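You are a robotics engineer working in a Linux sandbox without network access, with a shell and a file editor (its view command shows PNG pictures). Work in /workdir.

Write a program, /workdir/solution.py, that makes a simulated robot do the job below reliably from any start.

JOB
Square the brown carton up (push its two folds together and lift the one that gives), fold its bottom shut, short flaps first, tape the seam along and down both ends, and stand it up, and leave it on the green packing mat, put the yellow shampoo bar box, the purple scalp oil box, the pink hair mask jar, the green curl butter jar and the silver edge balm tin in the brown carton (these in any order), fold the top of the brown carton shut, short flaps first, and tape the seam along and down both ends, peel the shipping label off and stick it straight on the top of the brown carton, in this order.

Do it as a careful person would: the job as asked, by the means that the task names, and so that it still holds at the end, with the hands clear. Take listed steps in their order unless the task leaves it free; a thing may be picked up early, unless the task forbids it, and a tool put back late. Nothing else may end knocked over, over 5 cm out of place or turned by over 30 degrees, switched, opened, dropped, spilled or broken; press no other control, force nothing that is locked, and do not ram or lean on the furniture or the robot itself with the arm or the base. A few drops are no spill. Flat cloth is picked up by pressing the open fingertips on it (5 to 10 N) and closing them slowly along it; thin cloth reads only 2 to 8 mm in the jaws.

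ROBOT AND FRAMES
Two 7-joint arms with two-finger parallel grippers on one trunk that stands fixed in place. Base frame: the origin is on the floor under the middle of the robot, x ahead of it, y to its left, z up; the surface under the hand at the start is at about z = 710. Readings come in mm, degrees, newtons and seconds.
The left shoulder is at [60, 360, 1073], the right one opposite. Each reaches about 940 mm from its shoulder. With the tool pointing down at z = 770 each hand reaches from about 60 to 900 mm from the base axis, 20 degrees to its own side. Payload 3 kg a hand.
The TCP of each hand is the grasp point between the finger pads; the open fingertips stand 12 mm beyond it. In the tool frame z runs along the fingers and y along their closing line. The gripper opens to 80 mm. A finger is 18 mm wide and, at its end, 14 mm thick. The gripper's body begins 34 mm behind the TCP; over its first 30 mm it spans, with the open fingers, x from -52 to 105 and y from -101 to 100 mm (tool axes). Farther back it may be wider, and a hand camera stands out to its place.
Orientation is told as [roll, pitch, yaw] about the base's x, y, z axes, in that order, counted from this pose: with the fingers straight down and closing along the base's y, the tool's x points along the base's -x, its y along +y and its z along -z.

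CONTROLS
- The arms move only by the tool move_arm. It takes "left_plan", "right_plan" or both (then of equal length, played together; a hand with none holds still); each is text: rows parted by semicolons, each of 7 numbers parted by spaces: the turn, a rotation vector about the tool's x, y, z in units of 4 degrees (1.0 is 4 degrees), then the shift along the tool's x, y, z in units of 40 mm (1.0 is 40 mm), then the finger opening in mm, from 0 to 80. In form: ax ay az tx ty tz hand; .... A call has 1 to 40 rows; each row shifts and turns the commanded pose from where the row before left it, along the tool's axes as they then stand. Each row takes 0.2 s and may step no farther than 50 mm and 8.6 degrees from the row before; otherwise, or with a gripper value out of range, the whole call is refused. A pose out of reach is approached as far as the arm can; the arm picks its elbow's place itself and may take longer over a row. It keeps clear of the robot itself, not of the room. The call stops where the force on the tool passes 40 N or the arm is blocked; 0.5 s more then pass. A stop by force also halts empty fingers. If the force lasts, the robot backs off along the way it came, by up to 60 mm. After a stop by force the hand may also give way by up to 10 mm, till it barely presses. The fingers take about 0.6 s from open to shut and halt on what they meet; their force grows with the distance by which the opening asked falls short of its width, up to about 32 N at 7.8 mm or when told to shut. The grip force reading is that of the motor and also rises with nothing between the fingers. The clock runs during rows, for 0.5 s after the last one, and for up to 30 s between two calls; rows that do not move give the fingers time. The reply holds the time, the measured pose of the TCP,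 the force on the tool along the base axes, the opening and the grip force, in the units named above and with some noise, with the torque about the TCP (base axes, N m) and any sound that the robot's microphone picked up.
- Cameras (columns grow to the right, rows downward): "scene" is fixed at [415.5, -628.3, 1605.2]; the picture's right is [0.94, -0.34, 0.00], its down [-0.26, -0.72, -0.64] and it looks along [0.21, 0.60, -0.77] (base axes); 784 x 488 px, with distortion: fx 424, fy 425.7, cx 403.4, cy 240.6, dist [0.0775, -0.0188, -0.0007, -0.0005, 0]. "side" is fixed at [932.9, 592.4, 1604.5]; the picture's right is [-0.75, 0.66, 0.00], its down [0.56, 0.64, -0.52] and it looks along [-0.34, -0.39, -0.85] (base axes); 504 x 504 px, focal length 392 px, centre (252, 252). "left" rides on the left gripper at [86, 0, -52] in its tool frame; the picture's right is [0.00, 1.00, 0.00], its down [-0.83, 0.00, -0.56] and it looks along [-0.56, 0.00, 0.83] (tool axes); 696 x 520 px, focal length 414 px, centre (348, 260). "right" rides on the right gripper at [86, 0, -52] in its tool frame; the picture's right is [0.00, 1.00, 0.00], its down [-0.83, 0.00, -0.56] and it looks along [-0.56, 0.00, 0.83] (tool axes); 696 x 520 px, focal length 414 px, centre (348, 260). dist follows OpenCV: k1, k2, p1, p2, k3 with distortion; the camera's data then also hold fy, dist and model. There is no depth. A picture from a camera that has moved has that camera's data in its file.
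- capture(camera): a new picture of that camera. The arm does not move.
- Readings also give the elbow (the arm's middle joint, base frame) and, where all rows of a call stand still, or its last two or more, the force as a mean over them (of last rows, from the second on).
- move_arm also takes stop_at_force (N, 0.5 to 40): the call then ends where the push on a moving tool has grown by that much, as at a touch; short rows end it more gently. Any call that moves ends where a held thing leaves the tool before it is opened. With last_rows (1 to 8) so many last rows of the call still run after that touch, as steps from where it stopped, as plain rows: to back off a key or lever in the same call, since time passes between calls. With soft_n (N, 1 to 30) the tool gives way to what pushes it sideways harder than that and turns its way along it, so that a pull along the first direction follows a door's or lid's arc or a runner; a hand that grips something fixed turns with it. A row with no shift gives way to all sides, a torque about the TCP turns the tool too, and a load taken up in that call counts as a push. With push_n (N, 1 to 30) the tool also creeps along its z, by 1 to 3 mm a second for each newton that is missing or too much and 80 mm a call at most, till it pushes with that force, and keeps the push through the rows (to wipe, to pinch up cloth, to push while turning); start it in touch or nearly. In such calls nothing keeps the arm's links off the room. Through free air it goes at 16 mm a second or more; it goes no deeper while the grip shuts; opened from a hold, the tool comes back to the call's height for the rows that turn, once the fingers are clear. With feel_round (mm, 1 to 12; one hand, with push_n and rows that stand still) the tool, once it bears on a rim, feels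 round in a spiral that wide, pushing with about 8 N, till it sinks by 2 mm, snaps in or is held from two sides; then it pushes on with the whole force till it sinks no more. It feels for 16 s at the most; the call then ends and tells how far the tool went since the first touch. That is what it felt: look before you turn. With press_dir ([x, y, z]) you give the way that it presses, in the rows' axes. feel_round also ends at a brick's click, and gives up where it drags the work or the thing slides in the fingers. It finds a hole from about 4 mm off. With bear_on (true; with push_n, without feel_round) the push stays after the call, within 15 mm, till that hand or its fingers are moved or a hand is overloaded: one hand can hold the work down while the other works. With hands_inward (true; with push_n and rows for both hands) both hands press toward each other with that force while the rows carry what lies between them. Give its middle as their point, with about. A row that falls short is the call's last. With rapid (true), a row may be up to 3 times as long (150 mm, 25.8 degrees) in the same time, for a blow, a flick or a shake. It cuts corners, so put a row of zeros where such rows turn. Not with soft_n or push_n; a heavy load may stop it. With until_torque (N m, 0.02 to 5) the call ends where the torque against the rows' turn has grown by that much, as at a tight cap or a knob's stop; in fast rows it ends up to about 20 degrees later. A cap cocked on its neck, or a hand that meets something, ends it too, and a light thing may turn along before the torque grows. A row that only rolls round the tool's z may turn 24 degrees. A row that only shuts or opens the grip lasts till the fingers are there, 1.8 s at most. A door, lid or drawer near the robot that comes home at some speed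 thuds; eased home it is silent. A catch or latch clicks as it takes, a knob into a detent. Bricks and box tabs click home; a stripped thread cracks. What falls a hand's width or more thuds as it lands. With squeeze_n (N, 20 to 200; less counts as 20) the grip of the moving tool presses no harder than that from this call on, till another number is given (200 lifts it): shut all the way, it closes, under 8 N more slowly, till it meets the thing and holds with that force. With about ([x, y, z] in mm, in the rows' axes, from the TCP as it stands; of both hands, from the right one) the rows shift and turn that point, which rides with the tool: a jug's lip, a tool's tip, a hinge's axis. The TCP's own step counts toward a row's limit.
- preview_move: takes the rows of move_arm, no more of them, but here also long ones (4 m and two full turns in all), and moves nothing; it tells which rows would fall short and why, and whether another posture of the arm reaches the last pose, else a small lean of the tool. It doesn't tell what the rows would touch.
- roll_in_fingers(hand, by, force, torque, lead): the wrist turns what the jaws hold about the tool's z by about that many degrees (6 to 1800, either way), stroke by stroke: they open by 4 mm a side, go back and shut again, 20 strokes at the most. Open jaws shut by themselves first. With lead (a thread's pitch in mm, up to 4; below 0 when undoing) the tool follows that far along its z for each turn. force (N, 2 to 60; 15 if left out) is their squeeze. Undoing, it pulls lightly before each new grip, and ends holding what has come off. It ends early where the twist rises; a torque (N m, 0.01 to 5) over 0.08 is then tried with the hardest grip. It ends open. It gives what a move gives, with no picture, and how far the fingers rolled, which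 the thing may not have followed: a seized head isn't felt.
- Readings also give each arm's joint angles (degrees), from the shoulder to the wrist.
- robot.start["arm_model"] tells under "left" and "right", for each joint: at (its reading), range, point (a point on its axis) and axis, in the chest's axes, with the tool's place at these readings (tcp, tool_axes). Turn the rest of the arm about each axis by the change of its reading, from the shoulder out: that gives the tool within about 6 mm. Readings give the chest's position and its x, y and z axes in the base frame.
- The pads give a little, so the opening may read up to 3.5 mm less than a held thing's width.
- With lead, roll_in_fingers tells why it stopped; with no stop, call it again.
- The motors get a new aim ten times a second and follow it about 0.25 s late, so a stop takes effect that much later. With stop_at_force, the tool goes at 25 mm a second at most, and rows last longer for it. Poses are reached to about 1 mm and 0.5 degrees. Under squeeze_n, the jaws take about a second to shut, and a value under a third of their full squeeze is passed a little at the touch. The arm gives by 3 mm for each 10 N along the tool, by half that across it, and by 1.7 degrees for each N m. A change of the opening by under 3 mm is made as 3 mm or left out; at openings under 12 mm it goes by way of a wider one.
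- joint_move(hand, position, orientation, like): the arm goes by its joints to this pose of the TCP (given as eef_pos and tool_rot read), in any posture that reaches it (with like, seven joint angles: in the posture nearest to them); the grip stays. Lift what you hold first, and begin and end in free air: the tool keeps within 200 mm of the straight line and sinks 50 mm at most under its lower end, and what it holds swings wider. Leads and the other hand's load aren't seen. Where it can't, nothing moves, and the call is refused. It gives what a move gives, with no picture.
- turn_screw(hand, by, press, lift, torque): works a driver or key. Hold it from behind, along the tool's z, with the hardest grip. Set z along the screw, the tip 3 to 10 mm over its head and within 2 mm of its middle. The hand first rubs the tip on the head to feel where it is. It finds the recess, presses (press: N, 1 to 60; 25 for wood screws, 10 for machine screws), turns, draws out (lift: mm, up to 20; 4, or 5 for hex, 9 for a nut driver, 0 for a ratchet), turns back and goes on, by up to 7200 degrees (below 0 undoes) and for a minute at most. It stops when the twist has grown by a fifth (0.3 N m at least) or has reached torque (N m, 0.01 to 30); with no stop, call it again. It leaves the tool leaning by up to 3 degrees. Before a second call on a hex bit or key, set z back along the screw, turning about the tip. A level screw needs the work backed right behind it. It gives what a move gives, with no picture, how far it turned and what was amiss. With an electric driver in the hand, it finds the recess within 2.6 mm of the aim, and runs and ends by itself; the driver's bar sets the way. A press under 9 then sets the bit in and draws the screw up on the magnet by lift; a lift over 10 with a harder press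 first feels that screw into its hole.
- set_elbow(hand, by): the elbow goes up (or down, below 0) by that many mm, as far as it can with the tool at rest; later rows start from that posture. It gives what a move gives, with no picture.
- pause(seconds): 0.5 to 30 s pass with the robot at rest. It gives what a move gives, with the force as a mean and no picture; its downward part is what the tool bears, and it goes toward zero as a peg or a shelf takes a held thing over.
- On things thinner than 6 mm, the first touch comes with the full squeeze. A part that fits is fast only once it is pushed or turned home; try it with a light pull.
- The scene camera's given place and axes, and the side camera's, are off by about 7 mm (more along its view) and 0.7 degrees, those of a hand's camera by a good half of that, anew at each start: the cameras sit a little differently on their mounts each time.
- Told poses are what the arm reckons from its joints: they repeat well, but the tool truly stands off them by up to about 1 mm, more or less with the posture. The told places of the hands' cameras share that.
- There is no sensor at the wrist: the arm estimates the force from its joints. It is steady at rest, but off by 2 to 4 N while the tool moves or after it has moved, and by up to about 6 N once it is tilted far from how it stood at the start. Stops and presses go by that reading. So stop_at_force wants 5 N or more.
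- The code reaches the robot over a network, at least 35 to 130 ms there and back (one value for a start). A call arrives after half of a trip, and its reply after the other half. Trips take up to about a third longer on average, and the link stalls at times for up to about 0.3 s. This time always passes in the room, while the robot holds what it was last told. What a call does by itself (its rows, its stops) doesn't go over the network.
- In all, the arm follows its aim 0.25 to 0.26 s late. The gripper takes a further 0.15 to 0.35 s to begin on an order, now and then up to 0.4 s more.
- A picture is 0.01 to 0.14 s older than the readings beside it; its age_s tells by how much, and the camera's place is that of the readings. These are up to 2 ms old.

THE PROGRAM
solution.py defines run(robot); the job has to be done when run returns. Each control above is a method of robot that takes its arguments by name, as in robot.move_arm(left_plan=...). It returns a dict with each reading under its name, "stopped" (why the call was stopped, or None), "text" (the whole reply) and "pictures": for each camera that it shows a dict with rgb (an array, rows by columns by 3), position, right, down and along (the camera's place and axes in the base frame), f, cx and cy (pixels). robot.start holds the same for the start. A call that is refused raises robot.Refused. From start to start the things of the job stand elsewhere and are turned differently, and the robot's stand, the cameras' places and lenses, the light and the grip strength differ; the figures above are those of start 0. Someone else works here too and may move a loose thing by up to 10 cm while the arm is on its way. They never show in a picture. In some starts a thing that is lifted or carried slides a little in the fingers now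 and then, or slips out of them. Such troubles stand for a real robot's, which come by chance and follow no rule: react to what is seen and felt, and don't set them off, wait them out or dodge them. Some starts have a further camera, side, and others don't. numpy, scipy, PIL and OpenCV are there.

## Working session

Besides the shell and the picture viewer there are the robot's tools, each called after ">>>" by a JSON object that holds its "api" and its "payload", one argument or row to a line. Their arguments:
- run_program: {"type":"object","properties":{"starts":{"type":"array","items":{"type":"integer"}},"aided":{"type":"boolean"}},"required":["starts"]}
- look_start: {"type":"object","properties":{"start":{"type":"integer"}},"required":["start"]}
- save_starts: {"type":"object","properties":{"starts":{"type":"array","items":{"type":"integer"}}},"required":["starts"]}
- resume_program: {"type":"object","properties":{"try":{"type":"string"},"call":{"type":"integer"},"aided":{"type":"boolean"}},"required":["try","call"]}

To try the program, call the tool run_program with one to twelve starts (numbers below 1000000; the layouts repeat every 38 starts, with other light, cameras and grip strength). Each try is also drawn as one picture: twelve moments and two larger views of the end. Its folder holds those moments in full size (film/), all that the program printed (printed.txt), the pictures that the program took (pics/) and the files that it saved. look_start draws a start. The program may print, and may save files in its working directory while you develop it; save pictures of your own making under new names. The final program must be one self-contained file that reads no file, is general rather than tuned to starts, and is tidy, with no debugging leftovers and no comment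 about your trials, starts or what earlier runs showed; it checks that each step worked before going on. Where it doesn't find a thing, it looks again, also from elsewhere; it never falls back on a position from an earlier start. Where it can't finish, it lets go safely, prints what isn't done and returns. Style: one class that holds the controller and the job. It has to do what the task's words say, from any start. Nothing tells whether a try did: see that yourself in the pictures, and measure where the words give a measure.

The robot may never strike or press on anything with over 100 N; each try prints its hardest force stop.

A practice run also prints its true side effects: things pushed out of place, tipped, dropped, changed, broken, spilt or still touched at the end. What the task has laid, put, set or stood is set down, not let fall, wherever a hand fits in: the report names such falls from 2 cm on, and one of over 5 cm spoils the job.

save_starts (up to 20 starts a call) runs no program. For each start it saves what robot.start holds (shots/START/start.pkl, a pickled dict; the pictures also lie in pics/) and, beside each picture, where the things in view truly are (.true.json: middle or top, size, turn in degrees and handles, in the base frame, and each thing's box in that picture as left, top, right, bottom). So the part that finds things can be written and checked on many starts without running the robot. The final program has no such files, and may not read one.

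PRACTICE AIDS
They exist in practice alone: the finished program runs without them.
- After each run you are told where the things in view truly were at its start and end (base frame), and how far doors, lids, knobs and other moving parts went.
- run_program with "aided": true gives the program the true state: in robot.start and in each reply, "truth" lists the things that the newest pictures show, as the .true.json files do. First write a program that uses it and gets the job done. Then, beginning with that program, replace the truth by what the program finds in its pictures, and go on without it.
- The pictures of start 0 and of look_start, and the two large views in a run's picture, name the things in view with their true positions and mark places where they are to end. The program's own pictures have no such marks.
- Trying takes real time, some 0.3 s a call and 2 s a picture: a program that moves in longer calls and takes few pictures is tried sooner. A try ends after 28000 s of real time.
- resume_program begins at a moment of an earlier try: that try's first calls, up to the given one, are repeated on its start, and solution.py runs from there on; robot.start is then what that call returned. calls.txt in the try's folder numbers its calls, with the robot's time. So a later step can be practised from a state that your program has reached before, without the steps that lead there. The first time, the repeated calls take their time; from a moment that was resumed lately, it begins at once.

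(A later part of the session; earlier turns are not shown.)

```bash
cd /workdir; cat src/c_job.py | sed -n 1,420p
```

```text
class Packer:
    """The arm controller and the packing job. A step that fails raises RuntimeError."""

    def __init__(self, robot):
        self.robot = robot
        self.now = robot.start
        self.aim = {h: self.tool(h) for h in HANDS}
        self.jaws = {h: 80.0 for h in HANDS}
        self.sounds = []
        self.way_back = {}
        self.mounts = {h: np.eye(4) for h in HANDS}
        self.mat_views, self.views = [], []
        self.mat = self.carton = self.shape = self.gun = self.gun_home = self.label = None
        self.skew = 0.0
        self.goods, self.sizes = {}, dict(GOODS)
        self.handled, self.packed, self.vacated, self.missed = [], [], [], []

    # ------------------------------------------------------------------ controller

    def tool(self, hand):
        roll, pitch, yaw = self.now[hand + '_tool_rot']
        return shift(*self.now[hand + '_eef_pos']) @ rz(yaw) @ ry(pitch) @ rx(roll) @ DOWN

    def force(self, hand):
        return np.array(self.now[hand + '_force'])

    def opening(self, hand):
        return self.now[hand + '_opening']

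    def note(self, reply):
        self.now = {**self.now, **reply}
        for line in reply['text'].splitlines():
            if line.startswith('heard:'):
                self.sounds += line[6:].replace(',', ' ').split()

    def move(self, left=None, right=None, jaws=None, step=45.0, swing=8.0, rest=0, jolts=2, **options):
        """Take the hands in step through these poses. False if the motion was stopped or fell short."""
        paths = {h: [p] if isinstance(p, np.ndarray) else list(p) for h, p in zip(HANDS, (left, right)) if p is not None}
        self.jaws.update(jaws or {})
        for h in jaws or {}:
            paths.setdefault(h, [self.aim[h]])
        poses = {h: [self.aim[h]] for h in paths}
        for k in range(max(map(len, paths.values()))):
            legs = {h: (poses[h][-1], p[min(k, len(p) - 1)]) for h, p in paths.items()}
            rows = max(max(norm(a[:3, 3] - b[:3, 3]) / step, angle_between(a, b) / swing, 0.5) for a, b in legs.values())
            rows = int(np.ceil(rows))
            for h, (a, b) in legs.items():
                poses[h] += [blend(a, b, (i + 1) / rows) for i in range(rows)]
        for p in poses.values():
            p += [p[-1]] * rest
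            count = len(p) - 1
        for first in range(0, count, 40):
            last = min(first + 40, count)
            plans = {h + '_plan': '; '.join(self.row(p[i], p[i + 1], self.jaws[h]) for i in range(first, last))
                     for h, p in poses.items()}
            self.note(self.robot.move_arm(**plans, **options))
            arrived = True
            for h, p in poses.items():
                gap = norm(self.tool(h)[:3, 3] - p[last][:3, 3])
                lost = self.now['stopped'] or 'short' in self.now['text'] or gap > 12 + 0.6 * norm(self.force(h))
                close = is_near(self.tool(h), p[last]) and not self.now['stopped']
                if lost:
                    p[last] = self.tool(h)
                self.aim[h] = p[last]
                arrived = arrived and (close or not lost)
            jolt = re.search(r'row (\d+).*passed its limit', self.now['stopped'] or '')
            if jolt and jolts and step <= 12:
                # Meeting something hard stops even a slow move that is meant to touch it: go on at half the speed.
                remainder = {h: p[first + max(int(jolt.group(1)) - 1, 1):] for h, p in poses.items()}
                return self.move(**remainder, step=step / 2, swing=swing / 2, jolts=jolts - 1, **options)
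            if not arrived:
                return False
        return True

    @staticmethod
    def row(a, b, opening):
        d = inv(a) @ b
        values = np.r_[np.degrees(Rotation.from_matrix(d[:3, :3]).as_rotvec()) / 4, d[:3, 3] / 40, opening]
        return ' '.join('%.6f' % v for v in values)

    def go(self, left=None, right=None, **options):
        if not self.move(left, right, **options):
            raise RuntimeError('a hand did not get where it was sent (%s)' % (self.now['stopped'] or 'out of reach'))

    def pair(self, pose, values=None, opening=None, **options):
        """Both hands to pose(side), or through pose(side, value) for each value."""
        paths = [pose(s) if values is None else [pose(s, v) for v in values] for s in SIDES]
        self.go(*paths, jaws=None if opening is None else dict.fromkeys(HANDS, opening), **options)

    def wait(self, seconds):
        self.note(self.robot.pause(seconds=seconds))

    def bear_down(self, hand, pose, z, push, step=10):
        """Go to pose(z), then on up or down until the hand presses about this hard. Returns that z."""
        free = self.force(hand)[2]
        self.go(**{hand: pose(z)}, step=step, rest=2)
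        for _ in range(3):
            missing = push - (self.force(hand)[2] - free)
            if abs(missing) < 0.25 * push:
                return z
            z -= np.clip(0.3 * missing, -4, 4)
            self.go(**{hand: pose(z)}, step=4, rest=2)
        if self.force(hand)[2] - free < 0.4 * push:
            raise RuntimeError('the %s hand found nothing to press on' % hand)
        return z

    def lift(self, height, hands=HANDS):
        """Straight up, until the TCPs are at least this high."""
        low = {h: raised(self.aim[h], height - self.aim[h][2, 3]) for h in hands if self.aim[h][2, 3] < height - 2}
        if low:
            self.move(**low)

    def travel(self, left=None, right=None, drift=50, **options):
        """Through free air to these poses. An arm that falls short, or whose elbow has drifted, goes on by its joints."""
        self.move(left, right, **options)
        for hand, side, T in zip(HANDS, SIDES, (left, right)):
            joints = self.now[hand + '_joint angles']
            if T is None or (is_near(self.aim[hand], T) and abs(joints[0]) < 50 and abs(joints[2]) < drift):
                continue
            angles = Rotation.from_matrix((T @ DOWN)[:3, :3]).as_euler('xyz', degrees=True).tolist()
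            bearing = bearing_of(hand, T @ shift(0, 0, -207))
            upright = [-side * bearing, 15, 0, 110, 0, 55, wrap(side * (angles[2] - bearing) + 45) - 45]
            with contextlib.suppress(self.robot.Refused):
                self.note(self.robot.joint_move(hand=hand, position=T[:3, 3].tolist(), orientation=angles, like=upright))
                self.aim[hand] = self.tool(hand)

    def raise_elbow(self, hand):
        """An elbow that has swung far down would bring the forearm down on the work."""
        sunk = SHOULDER[2] + 300 - self.now[hand + '_elbow'][2]
        if sunk > 50:
            with contextlib.suppress(self.robot.Refused):
                self.note(self.robot.set_elbow(hand=hand, by=sunk))

    def set_down(self, hand, depth):
        """Lower what the hand holds until something bears it."""
        self.move(**{hand: raised(self.aim[hand], -depth)}, step=4, stop_at_force=5)

    def holds(self, hand):
        return self.jaws[hand] == 0 and self.opening(hand) > 1.5

    def put_down(self, hand, above, grip):
        """By way of the poses above, set what the hand holds down in this grasp and let go of it."""
        self.way_back.pop(hand, None)
        self.go(**{hand: [*above, raised(grip, 22)]}, step=25)
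        self.move(**{hand: raised(grip, -4)}, step=5, stop_at_force=5)
        self.go(jaws={hand: min(self.opening(hand) + 30, 80)}, rest=1)
        self.go(**{hand: [raised(grip, 45), above[-1]]})

    def draw_clear(self):
        """After trouble: put back or set down what the hands hold, open them and take them up."""
        self.wait(1)
        for hand in filter(self.holds, HANDS):
            if hand in self.way_back:
                with contextlib.suppress(RuntimeError):
                    self.way_back[hand]()
            if self.holds(hand):
                self.set_down(hand, self.aim[hand][2, 3] - TABLE)
        self.way_back.clear()
        self.move(jaws={h: max(self.jaws[h], min(self.opening(h) + 30, 80)) for h in HANDS}, rest=1)
        self.move(*[self.aim[h] @ shift(0, 0, -30) for h in HANDS], step=15)
        self.lift(990)

    def until(self, done, action, tries=3):
        """Do a step and check it. While it is not done, do it again."""
        trouble = 'it did not come out as it should'
        for _ in range(tries):
            try:
                action()
            except RuntimeError as error:
                trouble = error
                print('Interrupted, as %s.' % error)
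                self.draw_clear()
            if done():
                return
        raise RuntimeError(trouble)

    @staticmethod
    def parking(side):
        return shift(480, side * 400, 1030) @ edgewise(side)

    def viewpoint(self, side, aside=0.0):
        """Beside the carton, with the camera on the line where it meets the mat."""
        x, y = self.carton[:2, 3]
        return shift(min(x - 30, 640) + aside, y + side * 235, 1030) @ edgewise(side, 14)

    def step_back(self, aside=0.0):
        self.lift(990)
        self.travel(*[self.viewpoint(s, aside) for s in SIDES], jaws=dict.fromkeys(HANDS, 80), rest=1)

    def spot(self, kind):
        """Where the carton is worked on: on the mat, as near as both arms need it."""
        x, y = self.mat
        if kind == 'flat':
            return on_mat(min(x - 5, max(x - 45, 640), 690), y)
        if kind == 'tube':
            return on_mat(min(x - 10, max(x - 60, 630), 680), np.clip(60, y - 60, y + 60), 90)
        if kind == 'across':
            return on_mat(min(x - 10, max(x - 60, 650), 695), y - 60, 90)
        x, y = min(x + 10, max(x - 50, 640), 665), max(y - 80, min(y - 20, -60))
        place = on_mat(x, y, 1 - np.clip(0.12 * (x - 640) + 0.02 * y, 0, 6))
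        # Folding the long flaps of the top one after the other turns the carton a little to the left.
        return place @ shift(0, -6, 0) @ rz(-5) if self.shape[0] == 'top' else place

    # ------------------------------------------------------------------ looking

    def picture(self, hand):
        view = read_picture(self.robot.capture(camera=hand)['pictures'][hand], hand)
        view.pose = view.told @ self.mounts[hand]
        return view

    def look_from(self, hand, pose, **options):
        self.lift(pose[2, 3] - 60, [hand])
        self.travel(**{hand: pose}, jaws={hand: 80}, rest=1, **options)
        return self.picture(hand)

    def look_down(self, hand, spot):
        """A picture from over this spot, or from as near to that as the arm gets with ease."""
        shoulder = shoulder_of(hand)
        out = np.asarray(spot) - [30, 0] - shoulder
        place = shoulder + out * np.clip(norm(out), 330, 700) / norm(out)
        return self.look_from(hand, shift(*place, 985) @ ry(16) @ DOWN, drift=15)

    def tune_cameras(self, views):
        """Add these views to those in which the edges of the mat tell how the cameras sit on the hands."""
        self.mat_views += [(v, placed(self.carton, carton_parts(self.shape))) for v in views]
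        for _ in range(2):
            sightings = [(v.hand, v.told, mat_edges(v, self.mat, parts)) for v, parts in self.mat_views]
            self.mat, self.mounts = calibrate(sightings, self.mat)
            for view, _ in self.mat_views:
                view.pose = view.told @ self.mounts[view.hand]

    def survey(self):
        """Find the mat, the flat carton, the label and the tape gun."""
        views = []
        for x in (470, 600):
            outer = [shift(x, y, 1090) @ ry(14) @ DOWN for y in (430, -370)]
            for hand, y in zip(HANDS, (130, -30)):
                self.travel(*outer, rest=1)
                views += [self.picture(hand), self.look_from(hand, shift(x, y, 1090) @ ry(14) @ DOWN)]
            self.mat = find_mat(views)
            marks, self.carton = (0, None) if self.mat is None else find_flat(views, self.mat)
            if marks > 0.8:
                break
        if self.carton is None:
            raise RuntimeError('the mat is nowhere to be seen')
        self.shape = FLAT
        self.tune_cameras(views)
        self.carton = find_flat(views, self.mat)[1]
        self.travel(self.parking(1))
        self.see_gun()
        self.see_label()

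    def see_carton(self, *shapes):
        """Find the carton from both sides, in the shape it had or in one of these. Returns the shape that fits best."""
        shapes = shapes or (self.shape,)
        for aside in (0, -70, 40):
            self.step_back(aside)
            self.views = [self.picture(h) for h in HANDS]
            near = [self.carton]
            far = [on_mat(*(self.mat + d), yaw_of(self.carton) + a)
                   for d in ((0, 0), (-80, 90), (-80, -90)) for a in (0, 45, 90, -45)]
            for starts in (near, near + far):
                fits = [(*fit_carton(self.views, self.mat, shape, starts), shape) for shape in shapes]
                misfit, place, skew, shape = min(fits, key=lambda fit: fit[0])
                if misfit < (0.045 if starts is near else 0.075):
                    self.carton, self.skew, self.shape = place, skew, shape
                    if len(self.mat_views) < 16:
                        self.tune_cameras(self.views)
                        _, self.carton, self.skew = fit_carton(self.views, self.mat, shape, [place])
                    if shape != FLAT:
                        self.carton = facing(self.carton, 45 if shape != LYING else 0)
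                    return shape
        raise RuntimeError('the carton is not to be seen as it should be')

    def follow_carton(self):
        """Note how far the carton has moved since it was last seen, by the right camera, which still faces it."""
        was, now = (fit_carton([view], self.mat, self.shape, [self.carton]) for view in (self.views[1], self.picture('right')))
        if now[0] > was[0] + 0.03:
            raise RuntimeError('the carton is no longer where it was')
        if apart(now[1], was[1]) > 3 or angle_between(now[1], was[1]) > 2:
            self.carton = now[1] @ inv(was[1]) @ self.carton

    def flaps_are(self, shape, before):
        """Whether both of the flaps in which these shapes differ, and which face the cameras, lie as in the first."""
        self.see_carton(shape, before)
        axis = int(abs(wrap(yaw_of(self.carton), 180)) < 45)
        marks = [[flutes(self.views, self.carton, self.skew, s[0], axis, side, s[1 + axis]) for s in (shape, before)]
                 for side in SIDES]
        self.shape = shape if all(1.2 * now > was for now, was in marks) else before
        return self.shape == shape

    def seek(self, hand, name, find, last, spots, least=1):
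        """Look at a thing from above, and from other sides if that leaves doubt. If it is not where it was, try these spots."""
        for spot in ([] if last is None else [last[:2, 3]]) + spots:
            views = [self.look_down(hand, spot)]
            found = [find(views, spot)]
            if found[0][0] < 0.3:
                continue
            middle = found[0][1][:2, 3]
            if norm(middle - spot) > 60:
                views, found = [], []
            for aside in ((0, 0), (-20, 70), (-60, -50))[len(views):]:
                if len(views) >= least and found[-1][0] > 0.78:
                    break
                views.append(self.look_down(hand, middle + aside))
                found.append(find(views, middle))
            best = max(found[least - 1:], key=lambda f: f[0])
            if best[0] > 0.58:
                return best[1:]
        raise RuntimeError('the %s is nowhere to be seen' % name)

    def beside_mat(self, side, *distances):
        return [np.array([x, self.mat[1] + side * d]) for d in distances for x in (650, 480, 800)]

    def see_gun(self):
        looks = 1 if self.gun is None else 2
        self.gun, = self.seek('right', 'tape gun', find_gun, self.gun, self.beside_mat(-1, 300, 480, 100), looks)

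    def see_label(self):
        def find(views, spot):
            return find_label(views[-1], spot)

        self.label, = self.seek('right', 'label', find, self.label, self.beside_mat(-1, 450, 300))

    def see_good(self, name):
        """Find this one of the goods, and note the others that show beside it."""
        def find(views, spot):
            found = {n: find_good(views[-1], n, spot, n == name and tumbled) for n in GOODS if n not in self.packed}
            for n, (score, place, size) in found.items():
                if score > 0.7:
                    self.goods[n], self.sizes[n] = place, size
            return found[name]

        tumbled = name in self.handled
        place, self.sizes[name] = self.seek('left', name, find, self.goods.get(name), self.beside_mat(1, 330, 150, 520, -20))
        self.goods[name] = raised(place, (MAT - TABLE) * (np.abs(place[:2, 3] - self.mat) < MAT_HALF).all())

    # ------------------------------------------------------------------ erecting

    def plan_drag(self, end):
        """Where the two hands press on the flat carton: over the mat if they can, and within easy reach."""
        carry = end @ inv(self.carton)
        stroke = yaw_of(carry)
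        tips = np.array([(x, y, 0) for x in (-28, 28) for y in (-100, 100)])
        best, most = None, -np.inf
        for x, y, skew in itertools.product(range(-60, 61, 15), range(-120, 121, 15), (0, -15, 15, -30, 30)):
            start = on_mat(*apply(self.carton, [x, y, 0])[:2], skew - stroke / 2)
            if np.any(np.abs(apply(inv(self.carton) @ start, tips)[:, :2]) > FLAT_HALF - 6):
                continue
            on = (MAT_HALF - np.abs(apply(start, tips)[:, :2] - self.mat)).min()
            reach = [norm(apply(T, [0, s * 92, 0])[:2] - SHOULDER[:2] * [1, s]) for T in (start, carry @ start) for s in SIDES]
            score = min(on, 5) - 0.05 * np.hypot(x, y) - 0.15 * abs(skew) - max(max(reach) - 745, 0) - max(400 - min(reach), 0)
            if score > most:
                best, most = start, score
        return best, carry @ best

    def align_flat(self):
        """Drag the flat carton, pressed by both hands, until its folds lie left and right and its bottom faces us."""
        def press(side, frame, height):
            return frame @ shift(0, side * 92, height + 12) @ edgewise(side, 4)

        goal = self.spot('flat')
        for _ in range(8):
            self.see_carton(FLAT)
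            self.carton = settle_flat(self.views, self.mat, self.carton)
            if flat_marks(self.views, self.carton) < 0.9:
                self.carton = find_flat(self.views, self.mat)[1]
            error, away = wrap(-yaw_of(self.carton)), norm(self.carton[:2, 3] - goal[:2, 3])
            if abs(error) < 6 and away < 18:
                return
            target = goal @ rz(error / np.ceil(max(abs(error), 1) / 62) - error)
            start, end = self.plan_drag(target)
            self.pair(lambda s: press(s, start, 60), opening=30)
            self.pair(lambda s: press(s, start, 16), step=20)
            self.pair(lambda s: press(s, start, 7), step=4, rest=2)
            heights = {s: 7 + np.clip((self.force(h)[2] - 14) * 0.3, -4, 4) for s, h in zip(SIDES, HANDS)}
            self.pair(lambda s, t: press(s, blend(start, end, t), heights[s]), np.linspace(0, 1, 7), step=12, swing=4)
            self.pair(lambda s: press(s, end, 60), step=25)
            self.carton = target
        raise RuntimeError('the flat carton would not come into line')

    def square_up(self):
        """Push the folds together, lift the right one, and lean the tube past square so that it springs back to square."""
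        base = self.carton @ shift(0, WIDE, 0)

        def tip(side, y, z, tilt=0.0, up=0.0):
            return base @ shift(0, y, z) @ rx(-side * tilt) @ shift(0, side * 9, 12 - up) @ edgewise(side)

        def folds(side, push, rise=0.0):
            # Both hands lean left, so that they bear on the long walls and the short walls are free to swing out.
            return tip(1, LONG - push, 1.5, 8) if side > 0 else tip(-1, -LONG - 2 * WIDE + push + rise / 28, 1 + rise, -8)

        def creases(side, row):
            angle, rock, push, tilts = row[0], row[1], row[2], row[3:]
            gap = BOARD * sind(min(angle, 90)) - push
            foot = -LONG - (108 if push < 0 else np.interp(angle, [32, 130], [0, 108]))
            if side > 0:
                return tip(1, foot + 2 * LONG * cosd(rock) + gap, BOARD + 2 * LONG * sind(rock), tilts[0], 3 + min(rock, 4))
            return tip(-1, foot - 2 * WIDE * cosd(angle - rock) - gap, BOARD + 2 * WIDE * sind(angle - rock), tilts[1], 3)

        self.pair(lambda s: raised(folds(s, -9), 35), opening=40)
        self.pair(lambda s: folds(s, -8), step=10)
        self.pair(lambda s: folds(s, 4), step=2)
        self.pair(lambda s, v: folds(s, *v), [(7, 28), (14, 28)], step=4, rest=1)
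        self.pair(creases, [(15, 0, 7, 4, -5), (22, 0, 3, 0, 0), (32, 0, 1, 0, 0)], step=6, rest=1)
        if norm(self.tool('left')[:3, 3] - self.tool('right')[:3, 3]) > 373:
            self.pair(lambda s, v: folds(s, *v), [(4, 28), (4, 0), (-9, 0)], step=6)
            raise RuntimeError('the folds did not give')
        self.pair(creases, [(45, 6, 1, 5, 0), (60, 15, 1, 10, 0), (75, 25, 0, 15, 0), (90, 35, 0, 20, 0), (100, 40, 0, 24, 0),
                            (110, 45, 0, 28, 0), (120, 50, 0, 32, 0), (130, 55, 0, 36, 10), (134, 57, 0, 38, 14)], step=8)
        self.wait(4)
        self.pair(creases, [(125, 50, -1, 36, 5), (115, 42, -1, 34, 0), (108, 34, -1, 34, 0), (102, 26, -1, 34, 0),
                            (97, 18, -2, 34, 0), (93, 11, -3, 34, 0), (90, 6, -4, 34, 0)], step=9)
        self.go(shift(0, 8, 4) @ self.aim['left'], shift(0, -15, 8) @ self.aim['right'], step=5)
        self.go(shift(0, 20, 80) @ self.aim['left'], shift(0, -50, 40) @ self.aim['right'])
        self.carton = base @ shift(0, -123, 0)

    def pinch_flap(self, hand):
        self.go(jaws={hand: 0}, rest=2)
```

```bash
cd /workdir; cat src/c_job.py | sed -n 420,800p
```

```text
        self.go(jaws={hand: 0}, rest=2)
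        if not 1.5 < self.opening(hand) < 8:
            raise RuntimeError('the %s hand missed the flap' % hand)

    def stand_bottom_up(self):
        """Take the lying tube by its upper bottom flap and stand it on its top flaps."""
        middle = self.carton @ shift(0, 0, WIDE + BOARD)
        grip = shift(-108, -4, WIDE + BOARD / 2) @ rz(20) @ ry(-90) @ rz(-90) @ DOWN
        goal = self.spot('tube')
        self.go(middle @ shift(-50, 0, 80) @ grip, self.parking(-1), jaws={'left': 50})
        self.go([middle @ shift(-50, 0, 0) @ grip, middle @ grip], step=20)
        self.pinch_flap('left')
        path = []
        for angle, height in ((0, 90), (15, 125), (30, 150), (45, 158), (60, 160), (75, 152), (90, 137)):
            frame = blend(middle, goal @ rz(-90), angle / 90)
            frame[2, 3] = MAT + height
            path.append(frame @ ry(angle) @ grip)
        self.go(path, step=20, swing=5)
        self.set_down('left', 18)
        self.go(jaws={'left': 40}, rest=1)
        self.go([raised(self.aim['left'], 40), shift(-50, 20, 60) @ self.aim['left']])
        self.carton = goal
        self.travel(shift(-30, 90, 70) @ self.parking(1))

    def erect(self):
        if self.shape == FLAT:
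            self.align_flat()
            self.square_up()
        else:
            self.stand_bottom_up()

    def fold_shorts(self):
        """Crease both short flaps as far in as they go, so that they stay down."""
        end = self.shape[0]
        frame = self.carton @ rz(-90) @ shift(0, 0, CREASE[end] - 4)
        deepest = {1: 158, -1: 158} if end == 'bottom' else {1: 108, -1: 135}
        angles = [0, 15, 30, 50, 70, 84, 90] + list(np.linspace(100, deepest[-1], 7))
        self.pair(lambda s: raised(short_push(frame, s, -12, 14), 90), opening=80)
        self.pair(lambda s: short_push(frame, s, -12, 14), step=25)
        self.pair(lambda s, a: short_push(frame, s, min(a, deepest[s])), angles, step=12)
        self.wait(4 if end == 'bottom' else 15)
        self.pair(lambda s, a: short_push(frame, s, min(a, deepest[s])), angles[-2:1:-1], step=15)
        self.pair(lambda s: raised(short_push(frame, s, 30), 80))

    def pinch_longs(self, spread):
        """Each hand takes one long flap. Returns the frame of the creases."""
        self.carton = facing(self.carton, 135)
        frame = self.carton @ shift(0, 0, CREASE[self.shape[0]])
        self.pair(lambda s: long_pinch(frame, -s, 130, spread), opening=50)
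        self.pair(lambda s: long_pinch(frame, -s, 62, spread), step=25)
        self.go(jaws=dict.fromkeys(HANDS, 0), rest=1)
        if not all(1.5 < self.opening(h) < 8 for h in HANDS):
            raise RuntimeError('the hands missed the long flaps')

    def swivel(self, kind, spreads):
        """Slide and turn the carton, held by both long flaps, to this spot on the mat."""
        goal, height = facing(self.spot(kind), 135), CREASE[self.shape[0]]
        self.pair(lambda s, t: long_pinch(raised(blend(self.carton, goal, t), height), -s, 62, np.interp(t, [0, 1], spreads)),
                  np.linspace(0, 1, 13)[1:])
        self.carton = goal

    def let_go_of_longs(self):
        self.go(jaws=dict.fromkeys(HANDS, 44))
        self.go(*[self.aim[h] @ shift(0, 0, -70) for h in HANDS])

    def stands(self, kind):
        goal = self.spot(kind)
        return apart(self.carton, goal) < 35 and abs(wrap(yaw_of(self.carton) - yaw_of(goal), 180)) < 14

    def bring_to(self, kind):
        """Turn the open carton to this spot, unless it stands there."""
        def carry():
            self.pinch_longs(spread)
            self.swivel(kind, (spread, 0.0))
            self.let_go_of_longs()

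        spread = 8.0 * (self.shape[2] < 0)
        if not self.stands(kind):
            self.until(lambda: self.see_carton() and self.stands(kind), carry)

    def fold_longs(self):
        """Crease the long flaps down onto the short ones. They spring back to a roof."""
        end = self.shape[0]
        frame = self.carton @ shift(0, 0, CREASE[end])
        angles = [-10, 0, 10, 20, 30, 45, 60, 75, 85, 92, 98]

        def push(side, angle, gap=0.0):
            if end == 'bottom':
                return outer_face(frame, side, WIDE, angle, 52 - angle / 12, 25, gap)
            return outer_face(frame, side, WIDE, angle, 62 - angle / 8, 35, gap, -35)

        def hold(z):
            return frame @ shift(-7, 33, z) @ rx(-12) @ shift(0, 0, 12) @ edgewise(1)

        if end == 'bottom':
            self.pair(lambda s: raised(push(s, -10, 12), 70), opening=80)
            self.pair(lambda s: push(s, -10, 12))
            self.pair(push, angles[:5], step=12)
            if max(norm(self.force(h)) for h in HANDS) > 22:
                raise RuntimeError('the long flaps jam on the short ones')
            self.pair(push, angles[5:], step=12)
        else:
            # Over the goods the short flaps do not stay flat, so one hand holds them until a long flap covers them.
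            self.go(hold(110), raised(push(-1, -15, 15), 70), jaws=dict.fromkeys(HANDS, 80))
            self.go(hold(50), push(-1, -15, 15))
            self.go(hold(-11), step=12)
            self.go(right=[push(-1, a) for a in angles], step=12)
            self.go([shift(0, 10, 0) @ hold(30), shift(0, 30, 0) @ hold(110), raised(push(1, -15, 15), 70), push(1, -15, 15)])
            self.go([push(1, a) for a in angles], step=12)
        self.wait(4)
        self.go(*[[push(s, a) for a in (90, 75, 60, 45)] + [raised(push(s, 40), 60)] for s in SIDES], step=15)

    def shove(self, hand, contact, outward, goal):
        """Push the carton to this place with both fingertips on one wall. Contact and outward are in the carton's frame."""
        def push(frame, gap=0.0):
            return frame @ shift(*np.multiply(outward, gap)) @ contact

        self.go(**{hand: raised(push(self.carton, 20), 110)}, jaws={hand: 80})
        self.go(**{hand: push(self.carton, 15)}, step=20)
        self.go(**{hand: [push(blend(self.carton, goal, t)) for t in (0, 0.5, 1)]}, step=6, swing=2)
        self.go(**{hand: [push(goal, 20), raised(push(goal, 20), 110)]}, step=20)
        self.carton = goal

    # ------------------------------------------------------------------ taping

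    def seam(self):
        return self.carton @ shift(0, 0, CREASE[self.shape[0]]) @ rz(180)

    def bring_in_reach(self):
        """Turn the carton to the right if the right hand could not get the gun behind it."""
        def in_reach():
            return norm(apply(taping(self.seam(), -135, -40), [0, 0, -207]) - SHOULDER * [1, -1, 1]) < 798

        def turn_right():
            contact = touch([30, WIDE + BOARD, 88], [0, 1, 0], edgewise(1, 50))
            self.shove('left', contact, [0, 1, 0], self.carton @ shift(0, -6, 0) @ rz(-6))

        if not in_reach():
            self.until(lambda: self.see_carton() and in_reach(), turn_right)

    def gun_way(self, *grips):
        """From where it is through these grasps: the gun turns about its roller, and rises only to clear what is in its way."""
        def lowest(T):
            balls = np.vstack([balls_at(T @ inv(GUN_GRIP), GUN_BALLS), hand_balls(T, 22)])
            least = max(TABLE + 30 - (balls[:, 2] - balls[:, 3]).min(), 0)
            lifts = least + np.arange(0, 250, 5)
            return next((z for z in lifts if all(clearance(balls + [0, 0, z, 0], *box) > 8 for box in boxes)), 250)

        height = CREASE[self.shape[0]] + (BOARD if self.shape[2] == 90 else 50)
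        boxes = [(self.carton, [LONG + BOARD, WIDE + BOARD, height]), (self.label @ shift(*FEEDER_MIDDLE, -40), [75, 62, 40])]
        at = inv(GUN_GRIP) @ shift(*GUN_ROLLER)
        keys = [self.aim['right'], *grips]
        way = [blend(a @ at, b @ at, t) @ inv(at) for a, b in zip(keys, keys[1:]) for t in np.linspace(0, 1, 9)[1:]]
        return [raised(T, z) for T, z in zip(way, ndimage.maximum_filter1d([lowest(T) for T in way], 3))]

    def gun_grip(self, place, share=1.0):
        """The grasp on the handle, tilted left as far as the hand needs to stay over the label feeder, or a share of that."""
        def tilted(tilt):
            return place @ GUN_HANDLE @ rx(-tilt) @ inv(GUN_HANDLE) @ GUN_GRIP @ ry(1)

        for tilt in range(0, 21, 2):
            body = apply(inv(self.label) @ tilted(tilt), cuboid(range(-20, 21, 5), range(-101, 0, 5), [-34]))
            if not np.any((np.abs(body[:, :2] - FEEDER_MIDDLE) < 68).all(1) & (body[:, 2] < 2)):
                break
        return tilted(tilt * share)

    def take_gun(self):
        """The place that it is first taken from is its home, to which it goes back even if it slips from the hand."""
        def grab():
            self.see_gun()
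            grip = self.gun_grip(self.gun)
            self.go(right=[grip @ shift(0, 0, -70), grip @ shift(0, 0, -40)], jaws={'right': 50})
            self.move(right=grip, step=10, stop_at_force=14)
            if is_near(self.aim['right'], grip):
                self.go(jaws={'right': 0}, rest=4)
            if not self.holds('right'):
                raise RuntimeError('the hand missed the tape gun')
            if self.gun_home is None:
                self.gun_home = self.gun
            self.way_back['right'] = self.put_gun_back
            self.go(right=raised(grip, 40), step=15)
            if not 19 < self.opening('right') < 25:
                raise RuntimeError('the tape gun lies askew in the hand')

        self.until(lambda: self.holds('right'), grab)

    def put_gun_back(self, *via):
        home = self.gun_grip(self.gun_home, 0.7)
        way = self.gun_way(*via, raised(home, 25))
        for first in range(0, len(way), 4):
            self.go(right=way[first:first + 4], step=25)
            self.raise_elbow('right')
        self.put_down('right', [raised(home, 45)], home)

    def gun_is_home(self):
        self.see_gun()
        return apart(self.gun, self.gun_home) < 30 and angle_between(self.gun, self.gun_home) < 15

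    def tidy_gun(self):
        def move_it():
            self.take_gun()
            self.put_gun_back()

        if not self.gun_is_home():
            self.until(self.gun_is_home, move_it)
        self.gun_home = None

    def tape_seam(self):
        """Run the gun up the far wall, along the seam and down the near wall, then tip it to cut the tape."""
        self.bring_in_reach()
        seam = self.seam()
        roller = GUN_ROLLER.copy()
        tail = -45
        last = [-135, tail, 0]

        def gun(u, z, lean=0.0):
            return taping(seam, u, z, lean, roller)

        def roll(*way, step=8, rest=0):
            last[:len(way[-1])] = way[-1]
            self.go(right=[gun(*w) for w in way], step=step, swing=3, rest=rest)
            if not 19 < self.opening('right') < 27:
                raise RuntimeError('the tape gun has shifted in the hand')

        def dab(z):
            """A steady push on the far wall would only twist the gun in the jaws; a quick one makes the tape take hold."""
            rips = self.sounds.count('rip')
            for u, up in ((-107, 0), (-103, 4), (-98, 2)):
                for along in (-125, u, -125):
                    roll((along, z + up), step=30)
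                if self.sounds.count('rip') > rips:
                    return

        def press_near(z):
            return seam @ shift(89, 0, z) @ ry(25) @ shift(-9, 0, 12) @ rz(180) @ DOWN

        def press_far(z, aside=0.0):
            return seam @ rz(180) @ shift(35, 20 + aside, z) @ rx(-25) @ shift(0, -9, 12) @ edgewise(1)

        def homeward(x, y, share):
            """The roller here beside the carton, and the gun turned by this share toward how it lies at its home."""
            T = blend(gun(0, 0, 40) @ inv(GUN_GRIP), self.gun_home, share)
            T[:3, 3] = apply(self.carton, [x, y, 0])
            return T @ shift(*-GUN_ROLLER) @ GUN_GRIP

        self.take_gun()
        self.go(press_near(80), jaws={'left': 68}, step=30)
        # The fingers close in step with the flaps that they push down, or one of them would drag the carton aside.
        for a in (52, 56, 60, 65, 70, 76):
            across = 2 * (WIDE - 55 * sind(a) + BOARD * cosd(a))
            self.go(press_near(55 * cosd(a) + BOARD * sind(a)), jaws={'left': across}, step=12)
        self.jaws['left'] = 40
        self.bear_down('left', press_near, -3, 19, step=12)
        self.go(right=self.gun_way(shift(0, -170, 0) @ gun(-138, TABLE - seam[2, 3]), gun(-135, tail + 5)), step=25)
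        try:
            self.sounds.clear()
            for z in (tail, -30, -12):
                dab(z)
            if 'rip' not in self.sounds:
                raise RuntimeError('the tape did not take hold')
            roll((-122, 28), (-96, 28), step=15, rest=2)
            free = self.force('right')[2]
            for _ in range(3):
                roll((-94, 10), step=4, rest=2)
                missing = 9 - (self.force('right')[2] - free)
                roller[0] -= np.clip(missing / 2.2, -5, 5)
                if abs(missing) < 3:
                    break
            roll((-70, 8, 8), (0, 8, 8), step=6)
            self.go([press_near(40), shift(0, 200, 60) @ press_near(40), press_far(70, 170)], step=25)
            roll((92, 8, 10), (96, 9.5, 35), step=6)
            self.go(press_far(40), jaws={'left': 80}, step=30)
            self.bear_down('left', press_far, -3, 17)
            roll((104, 9.5, 44), (115, 8, 50), (124, 2, 62), (126, -6, 78))
            roll((114, -6, 78), (109, -38, 78), step=4)
            self.sounds.clear()
            for lean in (48, 44, 40, 36):
                roll((113, -40, lean))
                if 'snap' in self.sounds:
                    break
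        finally:
            u, z, lean = last
            if abs(u) > LONG and z < 9:
                away = [gun(np.sign(u) * out, z + up, min(lean, 48)) for out, up in ((135, 2), (145, 20))]
                self.move(right=away, step=8, swing=3)
            self.move([raised(self.aim['left'], 63), shift(0, 200, 123) @ self.aim['left']], step=25)
        self.put_gun_back(homeward(-140, -130, 0.35), homeward(-60, -235, 0.6))

    def seam_is_taped(self):
        """Look at the seam from before and from behind the carton: the tape has to run along it and down both ends."""
        end = self.shape[0]
        roof, shut = (end, 90, 52), (end, 90, 90)
        self.see_carton(shut, roof)
        top = self.carton @ shift(0, 0, CREASE[end])
        hand = HANDS[int(top[1, 3] < 0)]
        views, tails = list(self.views), []
        for frame, pose in ((top @ rz(180), shift(-100, 0, 100) @ ry(8)), (top, shift(-144, 0, 135) @ ry(-11))):
            views.append(self.look_from(hand, frame @ pose @ DOWN))
            tails += list(tape_shows(views[-1], frame @ shift(-LONG - BOARD, 0, 0) @ ry(90), (10, 30), 0.04))
            self.step_back()
        seam = np.any([tape_shows(v, raised(top, BOARD), range(-95, 96, 19)) for v in views], 0)
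        self.shape = shut if seam.mean() > 0.5 else roof
        return seam.all() and all(tails)

    def tape(self):
        self.until(self.seam_is_taped, self.tape_seam)
        self.tidy_gun()

    # ------------------------------------------------------------------ standing it up

    def tip_over(self):
        """Tip the carton onto the left fingers. Returns its frame as it then leans."""
        base = self.carton
        outer = WIDE + BOARD

        def tipped(angle):
            return base @ shift(0, outer - 1.5, 0) @ rx(-angle) @ shift(0, 1.5 - outer, 0)

        def against(angle, point, normal, R):
            body = inv(base) @ tipped(angle)
            return base @ touch(apply(body, point), body[:3, :3] @ normal, R)

        def press(angle, gap):
            return against(angle, [0, outer - 16, HEIGHT + gap], [0, 0, 1], edgewise(1, 22))

        def push(angle, gap=0.0):
            return against(angle, [0, -outer - gap, 162], [0, -1, 0], edgewise(-1, 45))

        def catch(angle, gap=0.0):
            if angle <= 50:
                return against(angle, [0, outer + gap, HEIGHT - 22], [0, 1, 0], edgewise(1, 45))
            edge = apply(inv(base) @ tipped(angle), [0, outer, HEIGHT])
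            return base @ shift(*edge) @ edgewise(1, 45) @ shift(9, 0, 10)

        self.go(press(0, 50), raised(push(0, 40), 100), jaws=dict.fromkeys(HANDS, 80))
        self.go(press(0, 5), push(0, 10), step=25)
        free = self.force('left')[2]
        self.go(press(0, -1.5), push(0, 1), step=4, rest=2)
        gap = -1.5 + np.clip((self.force('left')[2] - free - 5) * 0.3, -3, 3)
        angles = (0, 5, 10, 15, 20)
        self.go([press(a, gap) for a in angles], [push(a, 1 - a / 20) for a in angles], step=6)
        self.go([press(20, 40), shift(0, 130, 0) @ press(20, 40), shift(0, 40, 20) @ catch(41), catch(41)], step=25)
        self.go(right=[push(a) for a in (26, 32, 36, 39)], step=6)
        self.go(right=push(39, 50), step=20)
        self.go([catch(a) for a in (45, 50, 55, 60)], step=6)
        return tipped(60)

    def stand_upright(self):
        """Take the carton by its upper top flap, as it leans or as it lies if it has fallen, and turn it over."""
        crease = shift(0, -WIDE - BOARD / 2, FLAP)
        grip = crease @ shift(0, 0, -61) @ ry(20) @ rx(180) @ DOWN
        if self.shape == ON_SIDE:
            held = self.carton @ shift(0, -HEIGHT / 2, WIDE + BOARD) @ rx(-90)
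        else:
            held = self.tip_over() @ crease @ rx(-22) @ inv(crease)
        self.go(right=[shift(0, -60, 90) @ held @ grip, held @ grip @ shift(0, 0, -60)], step=25)
        self.go(right=held @ grip, step=15)
        self.pinch_flap('right')
        self.go([shift(0, y, z) @ self.aim['left'] for y, z in ((45, 45), (110, 200))], raised(self.aim['right'], 10), step=25)
        goal = self.spot('across')
        start, end = apply(held, [0, 0, 114]), goal[:3, 3] + [0, 0, 80]
        path = []
        for t in np.linspace(0, 1, 7)[1:]:
            place = start * (1 - t) + end * t + [0, 0, 55 * sind(180 * t)]
            path.append(shift(*place) @ rz(yaw_of(self.carton) * (1 - t) + 90 * t) @ rx(-82 - 98 * t) @ shift(0, 0, -114) @ grip)
        self.go(self.parking(1), path[0], step=30)
        self.go(right=path[1:], step=20, swing=5)
        self.set_down('right', 25)
        self.go(jaws={'right': 40}, rest=1)
        self.go(right=raised(self.aim['right'], 100))
        self.carton = goal

    # ------------------------------------------------------------------ filling

    def spread_longs(self):
        """Bend the long top flaps a little outward. The carton is turned for that, and back."""
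        self.pinch_longs(0.0)
        self.swivel('along', (0.0, 0.0))
        frame = self.carton @ shift(0, 0, CREASE['top'])
        self.pair(lambda s, a: long_pinch(frame, -s, 62, a), (12, 24, 35), step=10, swing=4)
        self.wait(3)
```

```bash
cd /workdir; cat src/c_job.py | sed -n 800,1090p; cat src/y_run.py
```

```text
        self.wait(3)
        self.pair(lambda s, a: long_pinch(frame, -s, 62, a), (24, 12), step=10, swing=4)
        self.shape = SPREAD
        self.swivel('across', (12.0, 3.0))
        self.let_go_of_longs()

    def bend_shorts_out(self):
        """Lay the short top flaps flat outside, so that the hand gets down to the floor of the carton."""
        frame = self.carton @ rz(-90) @ shift(0, 0, CREASE['top'] - 2)
        angles = [0, 15, 30, 45, 60, 75, 90, 100, 110, 120, 130, 140]
        self.pair(lambda s: raised(inner_face(frame, s, 0, 15), 100), opening=80)
        self.pair(lambda s: inner_face(frame, s, 0, 10), step=25)
        self.pair(lambda s, a: inner_face(frame, s, a), angles, step=12)
        self.wait(3)
        self.pair(lambda s, a: inner_face(frame, s, a), [125, 110, 95, 80, 65], step=15)

    def room(self, name, grip, held=False):
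        """How far the left arm in this grasp stays from the carton, the other goods and what stands behind the mat."""
        balls = arm_balls(grip, self.gape(name) if not held else self.sizes[name][1])
        if balls is None:
            return -np.inf
        if held:
            length, _, height = self.sizes[name]
            balls = np.vstack([balls, [*grip[:3, 3] - [0, 0, height / 2], np.hypot(length, height) / 2]])
        boxes = [(self.carton @ shift(0, 0, 90), [LONG + 5, WIDE + 22, 90]),
                 (self.carton @ shift(0, 0, 106), [LONG + FLAP + 4, WIDE + 4, 12]),
                 (shift(self.mat[0] + 200, self.mat[1] - 115, TABLE) @ ry(36) @ shift(100, 0, 160), [100, 215, 170])]
        boxes += [(raised(T, -self.sizes[n][2] / 2), np.array(self.sizes[n]) / 2 * (1 if 'box' in n else [0.9, 0.9, 1]))
                  for n, T in self.goods.items() if n != name]
        return min([clearance(balls, *box) for box in boxes] + [(balls[:, 2] - balls[:, 3]).min() - TABLE + 12])

    def gape(self, name):
        return min(self.sizes[name][1] + 28, 80)

    def plan_pick(self, name, place, leans=(LEAN, 0, 22, 30, 38, -13, -22, -30), tilts=(0, -12, 12, -22, 22)):
        """The score, yaw, lean and tilt of the best grasp: one with room, and like the one that loading needs."""
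        length, width, _ = self.sizes[name]
        yaws = np.arange(-360, 361, 180) + yaw_of(place) if length > width else np.arange(-240, 121, 15)
        plans = [(-np.inf, 0, LEAN, 0)]
        for yaw, lean, tilt in itertools.product(filter(lambda a: wrist_allows(place, a), yaws), leans, tilts):
            grip = grasp(place, yaw, lean, tilt)
            room = self.room(name, grip) if arm_balls(self.over(grip)) is not None else -np.inf
            score = min(room, 20) + min(room - 8, 0) - 0.35 * abs(lean - LEAN) - 0.6 * abs(tilt) - 0.02 * abs(yaw)
            score -= 15 * sum(apart(grip, T) < 12 and angle_between(grip, T) < 25 for T in self.missed)
            plans.append((score, yaw, lean, tilt))
        return max(plans)

    @staticmethod
    def over(grip):
        """A pose well above a grasp, drawn in toward the shoulder where the arm is stretched."""
        away = grip[:2, 3] - SHOULDER[:2]
        return shift(*(-away / norm(away) * np.clip(norm(away) - 760, 0, 60)), 200) @ grip

    def midway(self, yaw):
        """A pose high over the goods, with the hand turned half way to this yaw."""
        return shift(min(self.carton[0, 3] - 40, 600), self.carton[1, 3] + 290, 985) @ rz(yaw / 2) @ DOWN

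    def carry(self, name, start, goal):
        """Carry one of the goods upright and low, round the others, between grasps given as x, y, yaw, lean and tilt."""
        def pose(key, lift):
            return grasp(shift(*key[:2], TABLE + lift + self.sizes[name][2]), *key[2:])

        def lowest(key):
            return next((lift for lift in range(55, 230, 15) if self.room(name, pose(key, lift), True) > 8), 1000)

        def way(via):
            keys = [start]
            for a, b in ((start, via), (via, goal)):
                keys += list(np.linspace(a, b, int((np.abs(b - a) / [24, 24, 7, 7, 7]).max()) + 2)[1:])
            lifts = ndimage.maximum_filter1d([lowest(key) for key in keys], 3)
            near = sum(norm(key[:2] - T[:2, 3]) < 60 for key in keys for n, T in self.goods.items() if n != name)
            return lifts.sum() + 100 * near, [pose(key, min(lift, 230)) for key, lift in zip(keys, lifts)]

        start, goal = np.array(start, float), np.array(goal, float)
        spots = [(start[:2] + goal[:2]) / 2] + [(x, goal[1] + y) for x in (450, 550, 650, 750) for y in (0, 80, 160)]
        vias = [np.r_[spot, start[2] + share * (goal[2] - start[2]), start[3:]] for spot in spots for share in (0, 0.5)]
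        self.go(min(map(way, vias), key=lambda w: w[0])[1], step=36)

    def pick(self, name, make_room=True):
        """Grip one of the goods with the left hand. Returns the x, y, yaw, lean and tilt of the grasp."""
        def put_back():
            self.lift(960, ['left'])
            self.put_down('left', [self.midway(pose[0]), self.over(grip)], grip)

        self.see_good(name)
        score, *pose = self.plan_pick(name, self.goods[name])
        if score == -np.inf:
            raise RuntimeError('the %s is out of reach' % name)
        grip = grasp(self.goods[name], *pose)
        neighbours = [n for n, T in self.goods.items() if n != name and apart(T, grip) < 75]
        if make_room and neighbours and self.room(name, grip) < 0:
            self.set_aside(neighbours[0], self.pick(neighbours[0], False))
            return self.pick(name, False)
        self.go([self.midway(pose[0]), self.over(grip), raised(grip, 45)], jaws={'left': self.gape(name)})
        self.move(grip, step=15, stop_at_force=10)
        self.handled.append(name)
        if is_near(self.aim['left'], grip):
            self.go(jaws={'left': 0}, rest=1)
        if abs(self.opening('left') - self.sizes[name][1] + 1.5) > 5:
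            self.missed.append(grip)
            raise RuntimeError('the hand missed the %s' % name)
        self.way_back['left'] = put_back
        return (*grip[:2, 3], *pose)

    def set_aside(self, name, start):
        """Put the thing that the hand has gripped down on a free spot, where it can be taken with ease."""
        def merit(plan):
            place, yaw = plan
            return min(self.room(name, grasp(place, yaw, *start[3:])), self.plan_pick(name, place, [LEAN], [0])[0])

        spots = [(self.mat[0] + x, self.mat[1] + 172, MAT) for x in range(-115, 60, 35)] + self.vacated
        spots = [raised(shift(*p), self.sizes[name][2]) for p in spots]
        place, yaw = max(((p @ rz(a), a) for p in spots for a in range(-195, 121, 15) if wrist_allows(p, a)), key=merit)
        grip = grasp(place, yaw, *start[3:])
        self.carry(name, start, (*place[:2, 3], yaw, *start[3:]))
        self.put_down('left', [raised(grip, 50)], grip)
        self.go([self.over(grip), self.midway(yaw)])
        self.goods[name] = place

    def load(self, name):
        """Take one of the goods and set it down in its place in the carton."""
        start = self.pick(name)
        if abs(start[3] - LEAN) > 18 or start[4]:
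            self.set_aside(name, start)
            start = self.pick(name)
        along, slant, lowest = SLOTS[name]
        _, width, height = self.sizes[name]
        if name in RESTS_ON and self.sizes[RESTS_ON[name]] != GOODS[RESTS_ON[name]]:
            along, slant, lowest = *SLOTS['silver tin'][:2], 741 + GOODS[name][2]

        def slot(z, y=along, tilt=slant):
            return self.carton @ rz(-90) @ shift(7, y, z - MAT) @ rx(tilt) @ ry(LEAN) @ DOWN

        passing = MAT + CREASE['top'] + 27 + height
        expected = lowest + height - GOODS[name][2]
        self.carry(name, start, (*slot(passing, 255)[:2, 3], yaw_of(self.carton) - 90, LEAN, 0))
        self.follow_carton()
        self.go([slot(passing, 215, 0), slot(passing, 80, 0), slot(passing - 5)], step=36)
        self.go(slot(expected + 35), step=15)
        self.move(slot(lowest), step=5, stop_at_force=6)
        if not self.holds('left') or self.aim['left'][2, 3] > expected + 28:
            raise RuntimeError('the %s did not go into the carton' % name)
        self.go(jaws={'left': width + 8}, rest=1)
        self.note_packed(name)
        self.go([slot(830), slot(970)], step=25)

    def note_packed(self, name):
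        place = self.goods.pop(name)
        self.vacated.append((*place[:2, 3], place[2, 3] - self.sizes[name][2]))
        self.packed.append(name)

    def is_packed(self, name):
        """Whether this thing was let go in the carton, or else has slipped from the hand and shows in it."""
        self.see_carton()
        if name in self.goods and name in self.handled:
            view = self.look_from('left', self.carton @ rz(-90) @ shift(20, 0, 270) @ ry(22) @ DOWN)
            found = [find_good(view, name, self.carton[:2, 3], True, 130, MAT + z) for z in (6, 40)]
            score, place, _ = max(found, key=lambda f: f[0])
            if score > 0.58 and (np.abs(apply(inv(self.carton), place[:3, 3])[:2]) < [LONG, WIDE]).all():
                self.note_packed(name)
            self.step_back()
        return name in self.packed

    def fill(self):
        self.until(lambda: self.see_carton() == SPREAD, self.spread_longs)
        self.bring_to('across')
        self.until(lambda: self.flaps_are(OPEN_WIDE, SPREAD), self.bend_shorts_out)
        for name in GOODS:
            if name not in self.goods:
                self.see_good(name)
        for name in SLOTS:
            self.until(lambda: self.is_packed(name), lambda: self.load(name), 4)

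    def raise_shorts(self):
        """Get under the short flaps, which lie flat outside, and bring them upright."""
        frame = self.carton @ rz(-90) @ shift(0, 0, CREASE['top'] - 4)

        def under(side, angle, gap=0.0, out=0.0, up=0.0):
            return outer_face(frame @ shift(0, side * out, up), side, LONG, angle, 64, np.interp(angle, [-60, 20], [35, 25]), gap)

        self.pair(lambda s: under(s, -88, 4, 28, 150), opening=80)
        self.pair(lambda s, out: under(s, -88, 4, out), [28, 0], step=25)
        self.pair(under, [-80, -65, -50, -35, -15, 0, 15, 30, 45], step=10)
        self.wait(3)
        self.pair(lambda s, v: under(s, *v), [(25,), (5,), (-15, 10), (-15, 10, 20, 90)], step=20)

    # ------------------------------------------------------------------ label

    def peel_label(self):
        """Scoop the overhanging end of the label up between the open fingers, pinch it, and draw the label off."""
        self.see_label()
        # The edge of the label has to meet the lower pad above its groove, in which it would stick.
        scoop = (-68, -21), (-50, -21), (-50, -12), (-47.5, -1), (-41, 10), (-35, 17), (-30, 20)
        self.go(self.parking(1), lower_tip(self.label, -68, 100, 80), jaws={'left': 8, 'right': 80})
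        self.go(right=lower_tip(self.label, -68, 20, 80), step=25)
        self.go(right=[lower_tip(self.label, x, z, 80) for x, z in scoop], step=8)
        for opening in (60, 40, 20, 0):
            self.go(right=lower_tip(self.label, *scoop[-1], opening), jaws={'right': opening}, step=4, rest=1)
        self.go(right=[lower_tip(self.label, x, z) for x, z in ((-20, 50), (0, 80), (0, 170))], step=10)

    def stick_label(self):
        """Lay the label along the right half of the top, and press it on."""
        top = self.carton @ shift(-3, -33, CREASE['top'] + 2)

        def dab(x, z):
            return top @ shift(x + 3, 10, z) @ rz(-15) @ rx(-30) @ shift(0, -9, 12) @ edgewise(1)

        self.peel_label()
        self.go(right=[lower_tip(top, 0, 150, 0, 50), lower_tip(top, 4, 98, 0, 45)], step=25)
        self.go(right=[lower_tip(top, x, z, 0, 45) for x, z in ((4, 80), (-16, 56), (-27, 34), (-31, 20))], step=5)
        # The glue holds on to the lower finger, so the other hand keeps the label down while that finger draws out.
        self.go([shift(30, 150, 40) @ dab(40, 20), dab(40, 20), dab(40, 6)], step=30)
        self.bear_down('left', lambda z: dab(40, z), -2, 9, step=2)
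        self.go(right=lower_tip(top, -31, 20, 16, 45), jaws={'right': 16}, step=4, rest=2)
        self.go(right=[lower_tip(top, x, z, 16, 45) for x, z in ((-55, 19), (-70, 21))], step=6)
        self.move(right=[top @ shift(0, y, z) @ inv(top) @ self.aim['right'] for y, z in ((-60, 25), (-200, 170))])
        for x in (0, -38):
            self.go([raised(self.aim['left'], 14), dab(x, 12), dab(x, 5)], step=20)
            self.bear_down('left', lambda z: dab(x, z), -2, 9, step=2)
        self.go([dab(-38, 30), shift(0, 150, 130) @ dab(0, 30)])

    def label_is_on(self):
        """Whether the label lies on the top, along the seam."""
        self.see_carton()
        top = self.carton @ shift(0, 0, CREASE['top'] + BOARD)
        view = self.look_down('right', top[:2, 3])
        fits = [fit_label(view, top @ shift(x, y, 0)) for x in (-15, 0, 15) for y in (-40, -25)]
        steps, place = max(fits, key=lambda fit: fit[0].sum())
        self.step_back()
        return np.sort(steps)[1] > 0.15 and abs(wrap(yaw_of(place) - yaw_of(top), 90)) < 10

    def is_on_mat(self):
        corners = apply(self.carton, rectangle((-LONG - BOARD, LONG + BOARD), (-WIDE - BOARD, WIDE + BOARD)))
        return (np.abs(corners[:, :2] - self.mat) < MAT_HALF).all()

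    def push_onto_mat(self):
        """A carton that was drawn over the near edge of the mat, to be within reach, is pushed back."""
        goal = on_mat(self.mat[0] - 22, self.carton[1, 3])
        self.shove('right', shift(-LONG - BOARD - 9, 0, CREASE['top'] - 12) @ DOWN, [-1, 0, 0], goal)

    # ------------------------------------------------------------------ the job

    def stand_up(self):
        self.until(lambda: self.see_carton(FLAT, LYING, TUBE) == TUBE, self.erect, 6)

    def fold_bottom(self):
        self.bring_to('tube')
        self.until(lambda: self.flaps_are(BOTTOM_SHORTS, TUBE), self.fold_shorts)
        self.bring_to('along')
        self.until(lambda: self.flaps_are(BOTTOM_ROOF, BOTTOM_SHORTS), self.fold_longs)

    def turn_upright(self):
        def is_upright():
            if self.see_carton(UPRIGHT, BOTTOM_SHUT, ON_SIDE) != ON_SIDE:
                self.shape = UPRIGHT if abs(yaw_of(self.carton)) > 45 else BOTTOM_SHUT
            return self.shape == UPRIGHT

        self.until(is_upright, self.stand_upright)

    def fold_top(self):
        self.until(lambda: self.flaps_are(SPREAD, OPEN_WIDE), self.raise_shorts)
        self.until(lambda: self.flaps_are(TOP_SHORTS, SPREAD), self.fold_shorts)
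        self.bring_to('along')
        self.until(lambda: self.flaps_are(TOP_ROOF, TOP_SHORTS), self.fold_longs)

    def put_label_on(self):
        self.until(self.label_is_on, self.stick_label)

    def leave_on_mat(self):
        if not self.is_on_mat():
            self.until(lambda: self.see_carton() and self.is_on_mat(), self.push_onto_mat)

    def run(self):
        steps = [('find the things', self.survey), ('square the carton up', self.stand_up), ('fold the bottom', self.fold_bottom),
                 ('tape the bottom', self.tape), ('stand the carton up', self.turn_upright), ('put the goods in', self.fill),
                 ('fold the top', self.fold_top), ('tape the top', self.tape), ('stick the label on', self.put_label_on),
                 ('leave the carton on the mat', self.leave_on_mat)]
        while steps:
            try:
                steps[0][1]()
            except (RuntimeError, self.robot.Refused) as trouble:
                with contextlib.suppress(RuntimeError, self.robot.Refused):
                    self.draw_clear()
                print('Stopped, as %s. Not done: %s.' % (trouble, ', '.join(name for name, _ in steps)))
                return
            steps.pop(0)
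        print('The carton is packed, taped and labelled.')


def run(robot):
    Packer(robot).run()
```

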